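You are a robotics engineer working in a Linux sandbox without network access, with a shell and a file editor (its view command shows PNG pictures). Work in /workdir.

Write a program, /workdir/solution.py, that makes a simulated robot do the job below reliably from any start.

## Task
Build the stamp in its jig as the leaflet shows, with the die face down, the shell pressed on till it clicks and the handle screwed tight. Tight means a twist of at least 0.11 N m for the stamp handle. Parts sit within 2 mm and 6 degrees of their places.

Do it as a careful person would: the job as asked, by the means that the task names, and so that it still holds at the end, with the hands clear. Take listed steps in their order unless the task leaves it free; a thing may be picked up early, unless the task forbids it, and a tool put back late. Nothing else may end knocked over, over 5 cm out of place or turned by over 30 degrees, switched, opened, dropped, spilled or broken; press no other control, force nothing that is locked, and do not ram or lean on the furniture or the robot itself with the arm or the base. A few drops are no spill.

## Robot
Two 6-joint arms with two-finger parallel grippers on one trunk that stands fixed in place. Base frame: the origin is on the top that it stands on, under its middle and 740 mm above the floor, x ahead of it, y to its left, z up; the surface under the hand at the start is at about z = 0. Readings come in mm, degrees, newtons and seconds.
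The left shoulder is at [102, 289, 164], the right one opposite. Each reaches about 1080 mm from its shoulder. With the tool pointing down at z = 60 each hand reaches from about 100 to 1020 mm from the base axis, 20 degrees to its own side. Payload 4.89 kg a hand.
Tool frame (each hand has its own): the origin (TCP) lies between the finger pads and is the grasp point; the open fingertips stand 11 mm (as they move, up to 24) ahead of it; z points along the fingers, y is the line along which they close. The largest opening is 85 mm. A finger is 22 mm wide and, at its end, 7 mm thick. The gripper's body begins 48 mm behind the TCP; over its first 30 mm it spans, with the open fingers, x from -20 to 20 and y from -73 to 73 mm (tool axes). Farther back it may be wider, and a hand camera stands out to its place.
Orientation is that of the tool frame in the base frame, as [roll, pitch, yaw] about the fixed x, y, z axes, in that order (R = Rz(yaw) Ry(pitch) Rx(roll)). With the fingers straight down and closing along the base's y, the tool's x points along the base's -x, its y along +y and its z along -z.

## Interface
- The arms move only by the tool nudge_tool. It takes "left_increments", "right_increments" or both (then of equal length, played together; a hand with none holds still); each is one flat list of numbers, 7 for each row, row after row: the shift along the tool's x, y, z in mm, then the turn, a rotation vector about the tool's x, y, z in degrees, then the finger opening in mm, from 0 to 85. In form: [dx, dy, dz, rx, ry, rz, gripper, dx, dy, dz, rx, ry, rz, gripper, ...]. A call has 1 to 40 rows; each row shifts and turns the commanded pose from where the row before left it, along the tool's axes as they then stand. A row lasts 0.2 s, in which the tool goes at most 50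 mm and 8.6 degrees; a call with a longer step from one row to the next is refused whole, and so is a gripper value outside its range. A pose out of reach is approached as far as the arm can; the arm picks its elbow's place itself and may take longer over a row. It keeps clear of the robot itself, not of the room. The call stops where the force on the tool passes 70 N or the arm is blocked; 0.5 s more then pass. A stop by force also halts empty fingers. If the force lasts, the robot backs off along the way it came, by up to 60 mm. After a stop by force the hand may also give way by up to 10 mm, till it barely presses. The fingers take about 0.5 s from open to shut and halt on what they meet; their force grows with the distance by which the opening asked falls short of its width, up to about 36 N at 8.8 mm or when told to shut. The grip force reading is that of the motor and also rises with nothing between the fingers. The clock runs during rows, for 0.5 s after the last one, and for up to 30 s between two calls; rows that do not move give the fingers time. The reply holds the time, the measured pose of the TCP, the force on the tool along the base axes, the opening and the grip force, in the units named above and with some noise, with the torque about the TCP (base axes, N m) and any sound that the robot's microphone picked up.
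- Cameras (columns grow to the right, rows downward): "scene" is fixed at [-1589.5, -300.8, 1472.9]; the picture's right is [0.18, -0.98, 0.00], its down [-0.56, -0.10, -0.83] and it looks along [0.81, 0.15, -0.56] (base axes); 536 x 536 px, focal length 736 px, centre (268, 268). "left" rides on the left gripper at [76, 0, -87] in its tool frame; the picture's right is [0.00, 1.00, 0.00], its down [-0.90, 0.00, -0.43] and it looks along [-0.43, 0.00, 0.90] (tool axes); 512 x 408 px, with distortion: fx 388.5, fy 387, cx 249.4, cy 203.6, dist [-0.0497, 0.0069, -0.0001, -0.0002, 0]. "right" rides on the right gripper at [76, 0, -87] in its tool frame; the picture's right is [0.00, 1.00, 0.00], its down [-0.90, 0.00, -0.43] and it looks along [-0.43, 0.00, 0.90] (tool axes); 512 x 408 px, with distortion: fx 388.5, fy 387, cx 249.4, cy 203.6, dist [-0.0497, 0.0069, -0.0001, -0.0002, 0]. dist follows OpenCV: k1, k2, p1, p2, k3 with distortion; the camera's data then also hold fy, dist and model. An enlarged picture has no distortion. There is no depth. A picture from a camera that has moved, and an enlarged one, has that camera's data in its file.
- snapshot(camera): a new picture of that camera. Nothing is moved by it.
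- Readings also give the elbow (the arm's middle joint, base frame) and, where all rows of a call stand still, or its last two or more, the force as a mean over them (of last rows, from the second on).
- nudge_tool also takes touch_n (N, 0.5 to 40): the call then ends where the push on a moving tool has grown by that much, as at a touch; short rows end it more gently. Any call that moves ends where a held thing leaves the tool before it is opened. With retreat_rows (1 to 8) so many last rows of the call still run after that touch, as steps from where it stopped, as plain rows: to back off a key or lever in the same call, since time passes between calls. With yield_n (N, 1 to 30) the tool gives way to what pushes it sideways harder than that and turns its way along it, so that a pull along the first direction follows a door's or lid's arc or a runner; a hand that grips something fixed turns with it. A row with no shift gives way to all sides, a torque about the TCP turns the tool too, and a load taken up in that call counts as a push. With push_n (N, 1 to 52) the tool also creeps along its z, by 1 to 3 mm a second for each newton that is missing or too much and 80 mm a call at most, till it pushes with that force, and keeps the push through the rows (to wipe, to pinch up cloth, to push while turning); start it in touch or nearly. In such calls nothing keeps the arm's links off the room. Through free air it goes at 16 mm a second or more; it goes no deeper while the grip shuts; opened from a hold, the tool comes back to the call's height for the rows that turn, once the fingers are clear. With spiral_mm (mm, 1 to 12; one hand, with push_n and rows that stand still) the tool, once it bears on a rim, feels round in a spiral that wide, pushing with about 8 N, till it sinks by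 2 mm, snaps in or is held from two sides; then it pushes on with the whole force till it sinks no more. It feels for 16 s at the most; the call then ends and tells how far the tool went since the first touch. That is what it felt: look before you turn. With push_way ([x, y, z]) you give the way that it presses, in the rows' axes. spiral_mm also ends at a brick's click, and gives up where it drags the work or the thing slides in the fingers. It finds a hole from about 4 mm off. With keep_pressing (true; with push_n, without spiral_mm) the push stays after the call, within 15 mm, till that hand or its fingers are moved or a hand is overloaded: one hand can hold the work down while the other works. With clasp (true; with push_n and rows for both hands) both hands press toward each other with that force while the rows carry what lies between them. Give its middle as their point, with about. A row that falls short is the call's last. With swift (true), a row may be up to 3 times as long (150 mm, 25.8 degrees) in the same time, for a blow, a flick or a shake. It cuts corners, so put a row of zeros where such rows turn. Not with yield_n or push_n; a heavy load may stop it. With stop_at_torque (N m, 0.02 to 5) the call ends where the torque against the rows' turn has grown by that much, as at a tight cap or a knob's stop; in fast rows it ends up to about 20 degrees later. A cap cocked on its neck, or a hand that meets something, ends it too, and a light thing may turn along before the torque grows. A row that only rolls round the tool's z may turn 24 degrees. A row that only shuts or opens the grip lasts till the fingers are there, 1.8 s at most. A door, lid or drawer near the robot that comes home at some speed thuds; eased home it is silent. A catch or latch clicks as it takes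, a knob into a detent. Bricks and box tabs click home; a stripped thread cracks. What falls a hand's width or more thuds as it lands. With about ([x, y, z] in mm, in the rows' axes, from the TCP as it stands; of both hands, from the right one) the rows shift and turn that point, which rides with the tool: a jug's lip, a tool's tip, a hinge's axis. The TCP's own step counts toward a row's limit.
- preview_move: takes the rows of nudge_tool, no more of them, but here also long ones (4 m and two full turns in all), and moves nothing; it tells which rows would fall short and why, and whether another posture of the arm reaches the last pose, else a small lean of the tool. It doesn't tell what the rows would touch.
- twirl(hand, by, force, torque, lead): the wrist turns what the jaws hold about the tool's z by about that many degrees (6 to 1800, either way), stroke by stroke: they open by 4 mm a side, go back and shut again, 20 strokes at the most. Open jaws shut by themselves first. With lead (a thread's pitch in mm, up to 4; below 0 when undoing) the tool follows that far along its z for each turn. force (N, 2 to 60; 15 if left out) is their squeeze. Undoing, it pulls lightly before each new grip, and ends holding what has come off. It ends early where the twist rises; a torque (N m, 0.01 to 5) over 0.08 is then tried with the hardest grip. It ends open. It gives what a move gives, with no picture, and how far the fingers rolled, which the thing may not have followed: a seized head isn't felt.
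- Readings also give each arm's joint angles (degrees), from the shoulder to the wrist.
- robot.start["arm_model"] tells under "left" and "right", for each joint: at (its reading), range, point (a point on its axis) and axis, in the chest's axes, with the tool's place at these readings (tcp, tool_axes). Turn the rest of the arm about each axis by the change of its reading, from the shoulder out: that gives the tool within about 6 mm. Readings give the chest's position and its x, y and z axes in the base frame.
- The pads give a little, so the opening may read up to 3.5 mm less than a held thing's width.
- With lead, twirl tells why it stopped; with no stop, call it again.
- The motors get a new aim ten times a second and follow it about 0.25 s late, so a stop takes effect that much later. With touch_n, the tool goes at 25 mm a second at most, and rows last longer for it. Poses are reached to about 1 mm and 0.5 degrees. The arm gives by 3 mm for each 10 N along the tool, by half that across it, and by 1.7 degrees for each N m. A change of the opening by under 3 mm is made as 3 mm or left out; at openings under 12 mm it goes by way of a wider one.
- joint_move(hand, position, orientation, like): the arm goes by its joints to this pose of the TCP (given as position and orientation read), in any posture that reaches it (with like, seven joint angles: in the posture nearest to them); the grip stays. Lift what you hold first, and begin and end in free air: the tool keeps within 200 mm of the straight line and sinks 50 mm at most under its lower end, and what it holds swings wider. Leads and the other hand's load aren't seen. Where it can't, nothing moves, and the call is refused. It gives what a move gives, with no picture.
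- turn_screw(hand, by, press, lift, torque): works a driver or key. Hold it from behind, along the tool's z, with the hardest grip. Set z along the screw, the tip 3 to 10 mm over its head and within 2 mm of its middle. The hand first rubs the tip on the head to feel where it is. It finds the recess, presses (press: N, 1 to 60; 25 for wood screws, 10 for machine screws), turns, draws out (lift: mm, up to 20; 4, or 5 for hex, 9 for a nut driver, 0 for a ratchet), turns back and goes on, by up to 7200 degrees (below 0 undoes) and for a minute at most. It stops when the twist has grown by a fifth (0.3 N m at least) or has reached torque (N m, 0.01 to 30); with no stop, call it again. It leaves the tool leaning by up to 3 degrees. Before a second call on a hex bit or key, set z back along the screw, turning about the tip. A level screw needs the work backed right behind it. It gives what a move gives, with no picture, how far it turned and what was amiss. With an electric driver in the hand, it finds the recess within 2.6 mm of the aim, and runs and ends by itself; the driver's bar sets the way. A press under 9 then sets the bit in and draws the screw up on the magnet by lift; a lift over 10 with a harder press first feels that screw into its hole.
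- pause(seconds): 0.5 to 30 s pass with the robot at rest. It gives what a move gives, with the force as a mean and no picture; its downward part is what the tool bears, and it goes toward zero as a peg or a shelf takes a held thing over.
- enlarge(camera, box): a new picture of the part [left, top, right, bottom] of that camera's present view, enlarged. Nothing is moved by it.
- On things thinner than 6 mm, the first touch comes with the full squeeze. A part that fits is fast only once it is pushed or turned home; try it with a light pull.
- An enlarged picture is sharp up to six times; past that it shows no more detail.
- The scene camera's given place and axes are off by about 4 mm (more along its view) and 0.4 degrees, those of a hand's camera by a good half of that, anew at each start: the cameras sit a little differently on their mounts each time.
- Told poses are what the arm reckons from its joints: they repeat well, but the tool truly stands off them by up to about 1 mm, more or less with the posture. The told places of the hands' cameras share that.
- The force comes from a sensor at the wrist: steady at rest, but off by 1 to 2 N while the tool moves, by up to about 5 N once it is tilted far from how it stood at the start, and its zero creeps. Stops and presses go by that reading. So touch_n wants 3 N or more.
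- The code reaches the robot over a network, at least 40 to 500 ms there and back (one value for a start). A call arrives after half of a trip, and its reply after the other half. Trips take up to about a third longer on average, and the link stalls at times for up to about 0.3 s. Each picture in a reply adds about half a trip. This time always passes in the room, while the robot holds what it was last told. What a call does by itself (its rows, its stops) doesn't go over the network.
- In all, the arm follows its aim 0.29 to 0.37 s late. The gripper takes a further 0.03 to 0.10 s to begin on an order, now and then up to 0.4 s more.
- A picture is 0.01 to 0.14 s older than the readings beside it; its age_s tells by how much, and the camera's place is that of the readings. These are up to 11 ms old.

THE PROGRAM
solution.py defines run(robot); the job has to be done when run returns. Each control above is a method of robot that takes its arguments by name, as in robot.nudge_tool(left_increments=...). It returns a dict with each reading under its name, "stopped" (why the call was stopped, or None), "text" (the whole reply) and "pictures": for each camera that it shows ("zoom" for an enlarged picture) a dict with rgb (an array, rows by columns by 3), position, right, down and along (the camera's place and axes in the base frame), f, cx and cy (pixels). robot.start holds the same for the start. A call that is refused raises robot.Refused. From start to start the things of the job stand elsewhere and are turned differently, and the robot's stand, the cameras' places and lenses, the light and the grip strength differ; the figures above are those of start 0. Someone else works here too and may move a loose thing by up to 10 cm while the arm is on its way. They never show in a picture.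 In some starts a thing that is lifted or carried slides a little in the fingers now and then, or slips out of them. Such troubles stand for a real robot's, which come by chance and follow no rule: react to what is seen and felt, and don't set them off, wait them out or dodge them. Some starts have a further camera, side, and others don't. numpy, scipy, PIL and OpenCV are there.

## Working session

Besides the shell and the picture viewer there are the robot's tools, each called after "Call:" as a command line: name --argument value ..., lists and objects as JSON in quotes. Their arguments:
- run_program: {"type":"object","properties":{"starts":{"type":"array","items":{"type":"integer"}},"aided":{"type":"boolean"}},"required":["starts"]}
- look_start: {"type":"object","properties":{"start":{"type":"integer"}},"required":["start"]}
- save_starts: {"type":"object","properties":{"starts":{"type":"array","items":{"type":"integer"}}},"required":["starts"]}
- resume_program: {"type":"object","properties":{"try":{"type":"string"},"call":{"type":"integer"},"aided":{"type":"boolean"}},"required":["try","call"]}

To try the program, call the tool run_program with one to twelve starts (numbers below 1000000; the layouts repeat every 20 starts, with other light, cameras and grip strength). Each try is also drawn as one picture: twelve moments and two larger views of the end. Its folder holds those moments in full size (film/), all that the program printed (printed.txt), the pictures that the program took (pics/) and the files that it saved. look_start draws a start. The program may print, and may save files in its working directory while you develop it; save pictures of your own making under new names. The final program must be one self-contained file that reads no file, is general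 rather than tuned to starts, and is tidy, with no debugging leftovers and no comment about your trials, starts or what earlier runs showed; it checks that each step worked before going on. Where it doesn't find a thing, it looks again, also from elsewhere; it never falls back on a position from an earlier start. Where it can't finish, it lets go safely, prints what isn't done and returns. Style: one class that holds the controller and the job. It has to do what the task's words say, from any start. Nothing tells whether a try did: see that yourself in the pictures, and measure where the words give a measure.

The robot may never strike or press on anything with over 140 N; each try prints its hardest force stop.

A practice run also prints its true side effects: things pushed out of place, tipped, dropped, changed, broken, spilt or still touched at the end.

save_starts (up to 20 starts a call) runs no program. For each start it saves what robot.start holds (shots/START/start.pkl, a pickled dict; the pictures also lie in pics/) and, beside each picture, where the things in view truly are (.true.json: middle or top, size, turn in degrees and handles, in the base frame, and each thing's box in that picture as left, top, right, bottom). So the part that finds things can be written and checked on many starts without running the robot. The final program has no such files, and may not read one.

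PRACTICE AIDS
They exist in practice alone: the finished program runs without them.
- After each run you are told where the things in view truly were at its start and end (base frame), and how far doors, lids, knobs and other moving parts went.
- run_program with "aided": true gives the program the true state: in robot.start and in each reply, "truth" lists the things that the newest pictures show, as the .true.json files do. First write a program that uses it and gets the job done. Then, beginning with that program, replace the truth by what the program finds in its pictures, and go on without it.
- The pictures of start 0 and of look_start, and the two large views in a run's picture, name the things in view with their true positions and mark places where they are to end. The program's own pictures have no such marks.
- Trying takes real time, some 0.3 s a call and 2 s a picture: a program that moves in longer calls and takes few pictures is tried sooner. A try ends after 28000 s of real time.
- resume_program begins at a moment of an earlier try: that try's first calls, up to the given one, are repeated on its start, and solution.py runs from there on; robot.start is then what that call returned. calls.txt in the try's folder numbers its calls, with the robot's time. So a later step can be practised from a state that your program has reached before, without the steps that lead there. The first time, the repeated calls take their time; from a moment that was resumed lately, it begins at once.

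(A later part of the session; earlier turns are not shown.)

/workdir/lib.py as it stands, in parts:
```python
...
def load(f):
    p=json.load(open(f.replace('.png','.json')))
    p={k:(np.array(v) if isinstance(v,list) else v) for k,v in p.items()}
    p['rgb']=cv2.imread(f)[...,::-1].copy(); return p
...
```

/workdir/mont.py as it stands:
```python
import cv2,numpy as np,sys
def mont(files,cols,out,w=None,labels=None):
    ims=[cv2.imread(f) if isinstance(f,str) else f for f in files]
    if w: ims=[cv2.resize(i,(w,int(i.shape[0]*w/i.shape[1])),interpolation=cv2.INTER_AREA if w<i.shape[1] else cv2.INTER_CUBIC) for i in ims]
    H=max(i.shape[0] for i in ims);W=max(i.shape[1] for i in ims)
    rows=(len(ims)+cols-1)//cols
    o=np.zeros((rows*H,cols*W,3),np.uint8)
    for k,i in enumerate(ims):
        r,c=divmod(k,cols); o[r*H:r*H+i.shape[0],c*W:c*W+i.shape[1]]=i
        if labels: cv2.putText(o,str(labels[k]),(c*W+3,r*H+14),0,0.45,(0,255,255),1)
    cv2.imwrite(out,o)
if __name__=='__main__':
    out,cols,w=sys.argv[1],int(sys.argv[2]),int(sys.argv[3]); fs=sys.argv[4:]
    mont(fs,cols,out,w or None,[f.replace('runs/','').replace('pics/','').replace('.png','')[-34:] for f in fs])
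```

Call:
run_program --starts '[0]' --aided true

```text
start 0: the program ran to its end; ended at 72 s after 28 calls; force stops 0; side effects: none; picture: runs/013_start0/film.png
truly, at the start (base frame, mm): stamp frame middle [397.0, 38.0, 8.0], turned -32.0 degrees; stamp die middle [400.0, 161.0, 5.0], turned -108.0 degrees; ink felt middle [212.0, 164.0, 5.0], turned -149.0 degrees; stamp shell middle [213.0, -141.0, 14.0], turned -159.0 degrees; stamp handle middle [164.0, 83.0, 14.0], turned 84.0 degrees; leaflet middle [571.0, 75.0, 133.0], turned -87.0 degrees; pack of photo paper middle [612.0, 607.0, 39.0], turned -93.0 degrees; pack of photo paper middle [610.0, 610.0, 13.0], turned -86.0 degrees
truly, at the end (base frame, mm): stamp frame middle [397.0, 38.0, 8.0], turned -32.0 degrees; stamp die middle [400.0, 161.0, 5.0], turned -108.0 degrees; ink felt middle [212.0, 164.0, 5.0], turned -149.0 degrees; stamp shell middle [213.0, -141.0, 14.0], turned -159.0 degrees; stamp handle middle [164.0, 83.0, 14.0], turned 84.0 degrees; leaflet middle [571.0, 75.0, 133.0], turned -87.0 degrees; pack of photo paper middle [612.0, 607.0, 39.0], turned -93.0 degrees; pack of photo paper middle [610.0, 610.0, 13.0], turned -86.0 degrees
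```

```bash
cd /workdir; D=$(ls -d runs/* | tail -1); cat $D/log.txt
```

```text
go [ 0.3  0.5 -0.6] [-0.3 -0.1 -0.1]
plain [0.14 0.62 0.12] [ 0.19 -0.07  0.14]
plain [-0.16  0.08 -0.53] [-0.08 -0.11 -0.08]
plain [ 0.61  0.49 -0.27] [-0.2  -0.25 -0.11]
plain [0.11 0.51 0.03] [ 0.07 -0.12 -0.13]
plain [-0.05  0.78  0.32] [ 0.11  0.09 -0.11]
plain [ 0.13  0.96 -0.55] [0.1  0.01 0.11]
diag3 [0.07 0.81 0.12] [-0.03  0.09  0.17]
diag3 [-0.14  1.06  0.02] [ 0.08 -0.21 -0.16]
diag3 [0.19 0.98 0.27] [-0.09  0.11 -0.01]
diag3 [0.83 0.84 0.78] [-0.02 -0.2  -0.11]
diag3 [0.38 0.35 0.66] [0.01 0.1  0.08]
diag3 [0.57 0.98 0.33] [-0.02  0.2   0.27]
diag6 [0.08 1.49 0.53] [-0.02 -0.1   0.03]
diag6 [-0.02  1.11  0.41] [-0.15 -0.17 -0.01]
diag6 [0.37 1.29 0.35] [-0.13 -0.06  0.12]
diag6 [0.24 0.52 0.64] [ 0.02 -0.3   0.09]
diag6 [0.3  0.84 0.04] [ 0.16 -0.16 -0.08]
diag6 [0.29 1.16 0.87] [ 0.03 -0.1  -0.09]
diag1.5 [0.37 0.83 0.11] [-0.12 -0.29  0.19]
diag1.5 [ 0.98  0.49 -0.22] [ 0.09 -0.2  -0.1 ]
diag1.5 [ 0.98  0.81 -0.04] [-0.12  0.08  0.07]
diag1.5 [0.83 1.24 0.01] [ 0.13 -0.07 -0.08]
diag1.5 [0.71 0.68 0.11] [0.06 0.13 0.08]
diag1.5 [0.42 0.51 0.  ] [0.09 0.03 0.01]
down [ 0.52  0.51 -0.7 ] [0.09 0.03 0.01]
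down [ 0.32  0.71 -0.1 ] [0.09 0.03 0.01]
down [ 0.32  0.51 -0.1 ] [0.09 0.03 0.01]
```

```bash
cd /workdir; grep -n "w 2[4-9]" runs/005_start0/printed.txt | sed -n '12,16p' | cut -c1-130; cat > col.py <<'E'
from lib import *
import glob
from mont import mont
ims=[]
for f in ['runs/011_start1/pics/007_right.png','runs/011_start3/pics/057_left.png','runs/011_start19/pics/010_right.png','runs/011_start17/pics/057_left.png']:
    p=load(f); a=cv2.GaussianBlur(p['rgb'].astype(np.float32),(0,0),1)+4
    L=np.log(a); L-=np.median(L.reshape(-1,3),0)
    blue=L[...,2]-L[...,0]*.5-L[...,1]*.5; red=L[...,0]-np.minimum(L[...,1],L[...,2]); lum=L.mean(2)
    for m,lo,hi in ((blue,-.1,.4),(red,-.2,1.3),(lum,-1.8,.4)):
        ims.append(cv2.applyColorMap(np.clip((m-lo)/(hi-lo)*255,0,255).astype(np.uint8),cv2.COLORMAP_JET))
mont(ims,3,'pics/a.png',w=400)
E
python3 col.py
```

```text
51:right t 84.9 [291.5, 49.1, 79.3] [180.0, -0.2, 90.4] F [-0.4, 1.0, -0.4] T [-0.15, -0.06, -0.01] w 25.5 22.2  
52:right t 86.3 [290.5, 48.5, 64.2] [-180.0, 0.3, 89.7] F [0.9, 0.4, 0.5] T [-0.08, 0.13, 0.0] w 25.5 21.9  
54:right t 89.1 [291.6, 48.7, 50.3] [-180.0, -0.3, 90.2] F [1.2, 1.0, -0.2] T [-0.07, 0.13, 0.0] w 25.5 22.2 stopped in row 9 (rig
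55:right t 90.2 [291.6, 48.8, 50.5] [-180.0, -0.3, 90.2] F [1.1, 0.5, -0.3] T [-0.07, 0.15, 0.01] w 25.5 22.0  
```

View /workdir/pics/a.png

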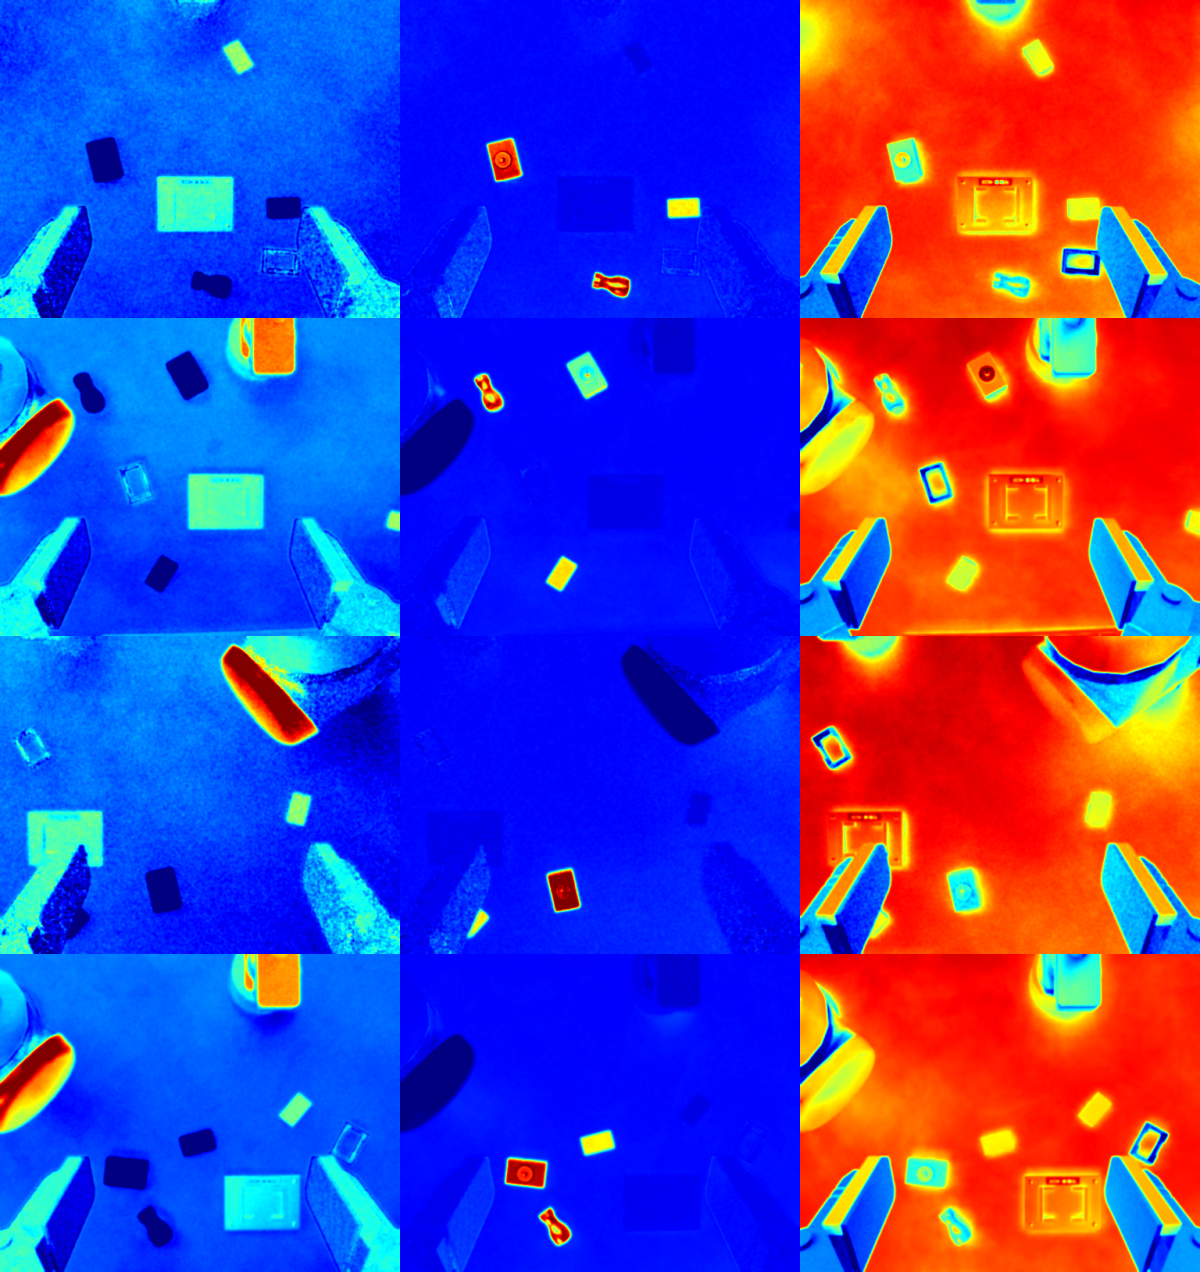

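```bash
cd /workdir && ls && cat lib.py && cat mont.py && cat pr.sh && cat solution.py && ls runs && nproc && free -g
```

```text
__pycache__
col.py
lib.py
mont.py
pics
pr.sh
room.py
runs
shots
solution.py
start0
tab.py
tri.py
tri2.py
import numpy as np, cv2, pickle
from scipy.spatial.transform import Rotation as Rot
def rpy(o): return Rot.from_euler('xyz',o,degrees=True).as_matrix()
def down(yaw=0,pitch=0):
    return Rot.from_euler('z',yaw,degrees=True).as_matrix()@Rot.from_euler('y',-pitch,degrees=True).as_matrix()@np.diag([-1.,1,-1])
class B:
    def __init__(s,robot):
        s.r=robot; s.last=robot.start; s.g={h:min(85,robot.start[h+'_grip_width']) for h in('left','right')}
    def pose(s,h): return np.array(s.last[h+'_position'],float),rpy(s.last[h+'_orientation'])
    def rows(s,h,p,R,g=None,step=40,ang=8,n=None):
        p0,R0=s.pose(h); p=np.array(p,float)
        if R is None: R=R0
        if g is not None: s.g[h]=g
        rv=Rot.from_matrix(R0.T@R).as_rotvec(degrees=True)
        n=n or int(max(1,np.ceil(np.linalg.norm(p-p0)/step),np.ceil(np.linalg.norm(rv)/ang)))
        out=[];Rc=R0
        for i in range(n):
            out+=list(Rc.T@(p-p0)/n)+list(rv/n)+[s.g[h]]
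            Rc=Rc@Rot.from_rotvec(rv/n,degrees=True).as_matrix()
        return [float(v) for v in out]
    def call(s,name,**k):
        r=getattr(s.r,name)(**k)
        if 'left_position' in r: s.last=r
        return r
    def go(s,h,p,R=None,g=None,step=40,ang=8,n=None,hold=0,**k):
        rows=s.rows(h,p,R,g,step,ang,n)+[0,0,0,0,0,0,s.g[h]]*hold
        r=s.call('nudge_tool',**{h+'_increments':rows},**k)
        s.show(h,r)
        return r
    def show(s,h,r):
        extra=[l for l in r['text'].split('\n') if not l.startswith(('left_','right_','time','chest','head')) and 'joints allow' not in l]
        print(h,'t',r['time'],r[h+'_position'],r[h+'_orientation'],'F',r[h+'_contact_force'],'T',r[h+'_ft_torque'],'w',r[h+'_grip_width'],r[h+'_gripper_force'],'STOP' if r['stopped'] else '',[e[:230] for e in extra] or '')
    def zoom(s,h,P,half):
        p,R=s.pose(h); pic=dict(position=p+R@CAM,right=R[:,1],along=R@AX,down=R@np.array([-.903,0,-.43]),f=388.5,cx=249.4,cy=203.6)
        uv=proj(pic,np.array(P,float))[0]; d=np.linalg.norm(np.array(P)-pic['position']); w=half*pic['f']/d
        box=[max(0,int(uv[0]-w)),max(0,int(uv[1]-w*.8)),min(512,int(uv[0]+w)),min(408,int(uv[1]+w*.8))]
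        r=s.r.enlarge(camera=h,box=box); z=r['pictures']['zoom']
        print('   cam in tool',(R.T@(z['position']-p)).round(1),[(t['name'],t['centre'],t['yaw'],t['tilt']) for t in r.get('truth',[]) if 'stamp' in t['name'] or 'felt' in t['name']])
        return z
    def fine(s,h,p,R,g=None):
        s.go(h,p,R,g,hold=3); s.go(h,p,R,hold=3)
    def rel(s,h,d,n=1,g=None,hold=0,**k):
        p,R=s.pose(h); return s.go(h,p+d,R,g,n=n,hold=hold,**k)
    def snap(s,c): return s.r.snapshot(camera=c)['pictures'][c]
def proj(pic,P):
    d=np.atleast_2d(P)-pic['position']; z=d@pic['along']; x=d@pic['right']/z; y=d@pic['down']/z
    if 'dist' in pic:
        k1,k2,p1,p2,k3=pic['dist']; r2=x*x+y*y; k=1+k1*r2+k2*r2*r2+k3*r2**3
        x,y=x*k+2*p1*x*y+p2*(r2+2*x*x),y*k+p1*(r2+2*y*y)+2*p2*x*y
    return np.stack([pic['f']*x+pic['cx'],pic.get('fy',pic['f'])*y+pic['cy']],-1)
def back(pic,uv,z=0):
    uv=np.atleast_2d(np.array(uv,float))
    K=np.array([[pic['f'],0,pic['cx']],[0,pic.get('fy',pic['f']),pic['cy']],[0,0,1]])
    n=cv2.undistortPoints(uv[:,None,:],K,np.array(pic.get('dist',np.zeros(5)),float))[:,0]
    d=n[:,:1]*pic['right']+n[:,1:]*pic['down']+pic['along']
    return pic['position']+d*((z-pic['position'][2])/d[:,2:])
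import json
def load(f):
    p=json.load(open(f.replace('.png','.json')))
    p={k:(np.array(v) if isinstance(v,list) else v) for k,v in p.items()}
    p['rgb']=cv2.imread(f)[...,::-1].copy(); return p
CAM=np.array([76,0,-87.]); AX=np.array([-0.43,0,0.903])
def viewpose(P,dist,yaw,pitch):
    R=down(yaw,pitch); c=np.array(P)-R@AX*dist
    return c-R@CAM,R
import cv2,numpy as np,sys
def mont(files,cols,out,w=None,labels=None):
    ims=[cv2.imread(f) if isinstance(f,str) else f for f in files]
    if w: ims=[cv2.resize(i,(w,int(i.shape[0]*w/i.shape[1])),interpolation=cv2.INTER_AREA if w<i.shape[1] else cv2.INTER_CUBIC) for i in ims]
    H=max(i.shape[0] for i in ims);W=max(i.shape[1] for i in ims)
    rows=(len(ims)+cols-1)//cols
    o=np.zeros((rows*H,cols*W,3),np.uint8)
    for k,i in enumerate(ims):
        r,c=divmod(k,cols); o[r*H:r*H+i.shape[0],c*W:c*W+i.shape[1]]=i
        if labels: cv2.putText(o,str(labels[k]),(c*W+3,r*H+14),0,0.45,(0,255,255),1)
    cv2.imwrite(out,o)
if __name__=='__main__':
    out,cols,w=sys.argv[1],int(sys.argv[2]),int(sys.argv[3]); fs=sys.argv[4:]
    mont(fs,cols,out,w or None,[f.replace('runs/','').replace('pics/','').replace('.png','')[-34:] for f in fs])
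sed -e "s/stopped in row \([0-9]*\) (right hand): the force on the tool changed[^\"]*/T\1/" -e 's/ T \[[^]]*\]//' -e 's/^right t //' -e "s/cam in tool \[[^]]*\]//" -e "s/'stamp //g" -e 's/\.0\([],]\)/\1/g' $1/printed.txt
import sys; sys.path.insert(0,'/workdir')
from lib import *
def run(robot):
    out=open('log.txt','w'); h='right'; rng=np.random.default_rng(0)
    st=[np.array(robot.start[h+'_position']),rpy(robot.start[h+'_orientation'])]
    def path(pts,tag,**k):
        rows=[]
        for p,R in pts:
            rows+=list(st[1].T@(p-st[0]))+list(Rot.from_matrix(st[1].T@R).as_rotvec(degrees=True))+[85]; st[:]=p,R
        r=robot.nudge_tool(right_increments=[float(v) for v in rows],**k)
        print(tag,(r[h+'_position']-st[0]).round(2),Rot.from_matrix(rpy(r[h+'_orientation'])@st[1].T).as_rotvec(degrees=True).round(2),file=out)
    def line(p,R,n):
        rv=Rot.from_matrix(R@st[1].T).as_rotvec()
        return [(st[0]+(p-st[0])*i/n,Rot.from_rotvec(rv*i/n).as_matrix()@st[1]) for i in range(1,n+1)]
    path(line(np.array([350,0,300.]),down(0),8),'go')
    for mode in ('plain','diag3','diag6','diag1.5'):
        for i in range(6):
            p=np.array([330,0,150])+rng.uniform(-40,40,3); R=down(rng.uniform(-20,20))
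            if mode=='plain': path(line(p,R,6)+[(p,R)]*2,mode)
            else:
                s=float(mode[4:]); q=p+s; Q=Rot.from_rotvec([s/2]*3,degrees=True).as_matrix()@R
                path(line(q,Q,6)+[(q,Q),(p,R),(p,R),(p,R)],mode)
    for i in range(3):
        path(line(st[0]+[0,0,-12],st[1],6),'down',touch_n=5)
    out.close()
002_start1
003_start0
004_start0
005_start0
006_start0
007_start0
008_start0
009_start0
010_start0
011_start1
011_start17
011_start19
011_start3
012_start0
013_start0
2
               total        used        free      shared  buff/cache   available
Mem:               3           0           3           0           0           3
Swap:              0           0           0
```

```bash
cd /workdir && ls runs/004_start0 runs/004_start0/pics runs/011_start1/pics shots/0 shots/0/pics && cat shots/0/pics/*right*.true.json | head -80; cat runs/004_start0/calls.txt | head -60
```

```text
runs/004_start0:
calls.txt
film
film.png
pics
printed.txt
solution.py

runs/004_start0/pics:
000_left.json
000_left.png
000_right.json
000_right.png
000_scene.json
000_scene.png
003_right.json
003_right.png
004_zoom.json
004_zoom.png
005_zoom.json
005_zoom.png
009_right.json
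009_right.png
010_zoom.json
010_zoom.png
013_right.json
013_right.png
014_zoom.json
014_zoom.png
016_right.json
016_right.png
017_zoom.json
017_zoom.png
020_right.json
020_right.png
021_zoom.json
021_zoom.png
023_right.json
023_right.png
024_zoom.json
024_zoom.png
027_right.json
027_right.png
028_zoom.json
028_zoom.png
030_right.json
030_right.png
031_zoom.json
031_zoom.png
034_right.json
034_right.png
035_zoom.json
035_zoom.png
037_right.json
037_right.png
038_zoom.json
038_zoom.png
041_right.json
041_right.png
042_zoom.json
042_zoom.png
044_right.json
044_right.png
045_zoom.json
045_zoom.png
048_right.json
048_right.png
049_zoom.json
049_zoom.png
051_right.json
051_right.png
052_zoom.json
052_zoom.png
055_right.json
055_right.png
056_zoom.json
056_zoom.png
058_right.json
058_right.png
059_zoom.json
059_zoom.png
062_right.json
062_right.png
063_zoom.json
063_zoom.png
065_right.json
065_right.png
066_zoom.json
066_zoom.png

runs/011_start1/pics:
000_left.json
000_left.png
000_right.json
000_right.png
000_scene.json
000_scene.png
000_side.json
000_side.png
005_right.json
005_right.png
007_right.json
007_right.png
009_right.json
009_right.png
057_left.json
057_left.png

shots/0:
pics
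start.pkl

shots/0/pics:
000_left.json
000_left.png
000_left.true.json
000_right.json
000_right.png
000_right.true.json
000_scene.json
000_scene.png
000_scene.true.json
{"time_s": 0.0, "things": [{"name": "stamp frame", "centre": [397.0, 38.0, 8.0], "size": [58.0, 38.0, 16.0], "yaw": -32.0, "tilt": 0, "foot_top_z": [0.0, 16.0]}, {"name": "stamp die", "centre": [400.0, 161.0, 5.0], "size": [48.0, 28.0, 10.0], "yaw": -108.0, "tilt": 0, "foot_top_z": [0.0, 10.0]}, {"name": "ink felt", "centre": [212.0, 164.0, 5.0], "size": [48.0, 28.0, 9.0], "yaw": -149.0, "tilt": 0, "foot_top_z": [0.0, 9.0]}, {"name": "stamp shell", "centre": [213.0, -141.0, 14.0], "size": [60.0, 40.0, 27.0], "yaw": -159.0, "tilt": 0, "foot_top_z": [0.0, 27.0]}, {"name": "stamp handle", "centre": [164.0, 83.0, 14.0], "size": [30.0, 30.0, 56.0], "yaw": 84.0, "tilt": 85, "foot_top_z": [-6.0, 34.0]}, {"name": "leaflet", "centre": [571.0, 75.0, 133.0], "size": [420.0, 193.0, 265.0], "yaw": -87.0, "tilt": 0, "foot_top_z": [0.0, 265.0], "box": [65, 1, 515, 417]}, {"name": "pack of photo paper", "centre": [612.0, 607.0, 39.0], "size": [110.0, 160.0, 26.0], "yaw": -93.0, "tilt": 0, "foot_top_z": [26.0, 52.0]}, {"name": "pack of photo paper", "centre": [610.0, 610.0, 13.0], "size": [110.0, 160.0, 26.0], "yaw": -86.0, "tilt": 0, "foot_top_z": [0.0, 26.0]}]}1 1.7 s nudge_tool
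2 3.7 s nudge_tool
3 3.8 s snapshot
4 4.0 s enlarge
5 4.2 s enlarge
6 6.3 s nudge_tool
7 8.6 s nudge_tool
8 8.8 s snapshot
9 9.0 s enlarge
10 11.4 s nudge_tool
11 11.6 s snapshot
12 11.8 s enlarge
13 15.4 s nudge_tool
14 15.5 s snapshot
15 15.8 s enlarge
16 19.4 s nudge_tool
17 19.5 s snapshot
18 19.7 s enlarge
19 22.6 s nudge_tool
20 22.7 s snapshot
21 22.9 s enlarge
22 25.4 s nudge_tool
23 25.5 s snapshot
24 25.7 s enlarge
25 28.9 s nudge_tool
26 29.1 s snapshot
27 29.3 s enlarge
28 32.9 s nudge_tool
29 33.1 s snapshot
30 33.3 s enlarge
31 35.7 s nudge_tool
32 35.8 s snapshot
33 36.1 s enlarge
34 38.5 s nudge_tool
35 38.6 s snapshot
36 38.9 s enlarge
37 41.9 s nudge_tool
38 42.0 s snapshot
39 42.2 s enlarge
40 45.3 s nudge_tool
41 45.4 s snapshot
42 45.6 s enlarge
43 48.0 s nudge_tool
44 48.2 s snapshot
45 48.4 s enlarge
46 50.8 s nudge_tool
47 51.0 s snapshot
48 51.2 s enlarge
49 54.8 s nudge_tool
50 54.9 s snapshot
51 55.1 s enlarge
52 61.0 s nudge_tool
53 61.1 s snapshot
54 61.3 s enlarge
55 65.2 s nudge_tool
56 65.3 s snapshot
57 65.5 s enlarge
```

```bash
cd /workdir && mkdir -p pics && python mont.py pics/m1.png 5 380 $(ls runs/004_start0/pics/*zoom.png) && python mont.py pics/m2.png 3 512 runs/011_start1/pics/00[579]_right.png runs/011_start3/pics/0[01]*[5-9]_right.png && cat runs/004_start0/solution.py && cat runs/004_start0/pics/004_zoom.json runs/004_start0/pics/003_right.json
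```

```text
import sys; sys.path.insert(0,'/workdir')
from lib import *
def run(robot):
    b=B(robot)
    h='right'
    def zoom(P,half,pic=None):
        pic=pic or b.snap(h)
        uv=proj(pic,np.array(P,float))[0]; d=np.linalg.norm(np.array(P)-pic['position']); w=half*pic['f']/d
        box=[int(uv[0]-w),int(uv[1]-w*.8),int(uv[0]+w),int(uv[1]+w*.8)]
        r=robot.enlarge(camera=h,box=box); print(r['text'])
    r=b.go(h,[400,-50,330],down(0,0))
    r=b.go(h,[450,75,310],down(0,25),hold=2)
    b.snap(h)
    for box in ([110,120,250,280],[250,120,390,280]):
        r=robot.enlarge(camera=h,box=box)
    r=b.go(h,[330,30,280],down(0,-20))
    T={t['name']:t for t in robot.start['truth']}
    for name,P,views in (('frame',[397,38,8],[(0,-25),(-32,0),(58,15),(-32,25)]),('jig',[290,47,8],[(0,-25),(0,20),(80,20)]),('die',[400,161,5],[(0,-25),(0,20)]),('felt',[212,164,5],[(0,-25),(60,15)]),('shell',[213,-141,14],[(0,-25),(20,15)]),('handle',[164,83,14],[(0,-25),(84,10),(-96,10),(0,0)])):
        for yaw,pitch in views:
            p,R=viewpose(P,190,yaw,pitch)
            b.go(h,p,R,hold=2)
            zoom(P,50 if name!='jig' else 70)
{"position": [345.4, 74.4, 358.2], "right": [0.0021, 1.0, 0.0025], "down": [0.6428, -0.0033, 0.7661], "along": [0.7661, -0.0, -0.6428], "f": 982.6, "cx": 432.9, "cy": 213.9, "age_s": 0.111}{"position": [345.3, 74.5, 358.2], "right": [0.0021, 1.0, 0.0024], "down": [0.6428, -0.0032, 0.7661], "along": [0.7661, -0.0001, -0.6428], "f": 388.5, "cx": 249.4, "cy": 203.6, "fy": 387.0, "dist": [-0.0497, 0.0069, -0.0001, -0.0002, 0], "model": "radial", "age_s": 0.101}
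```

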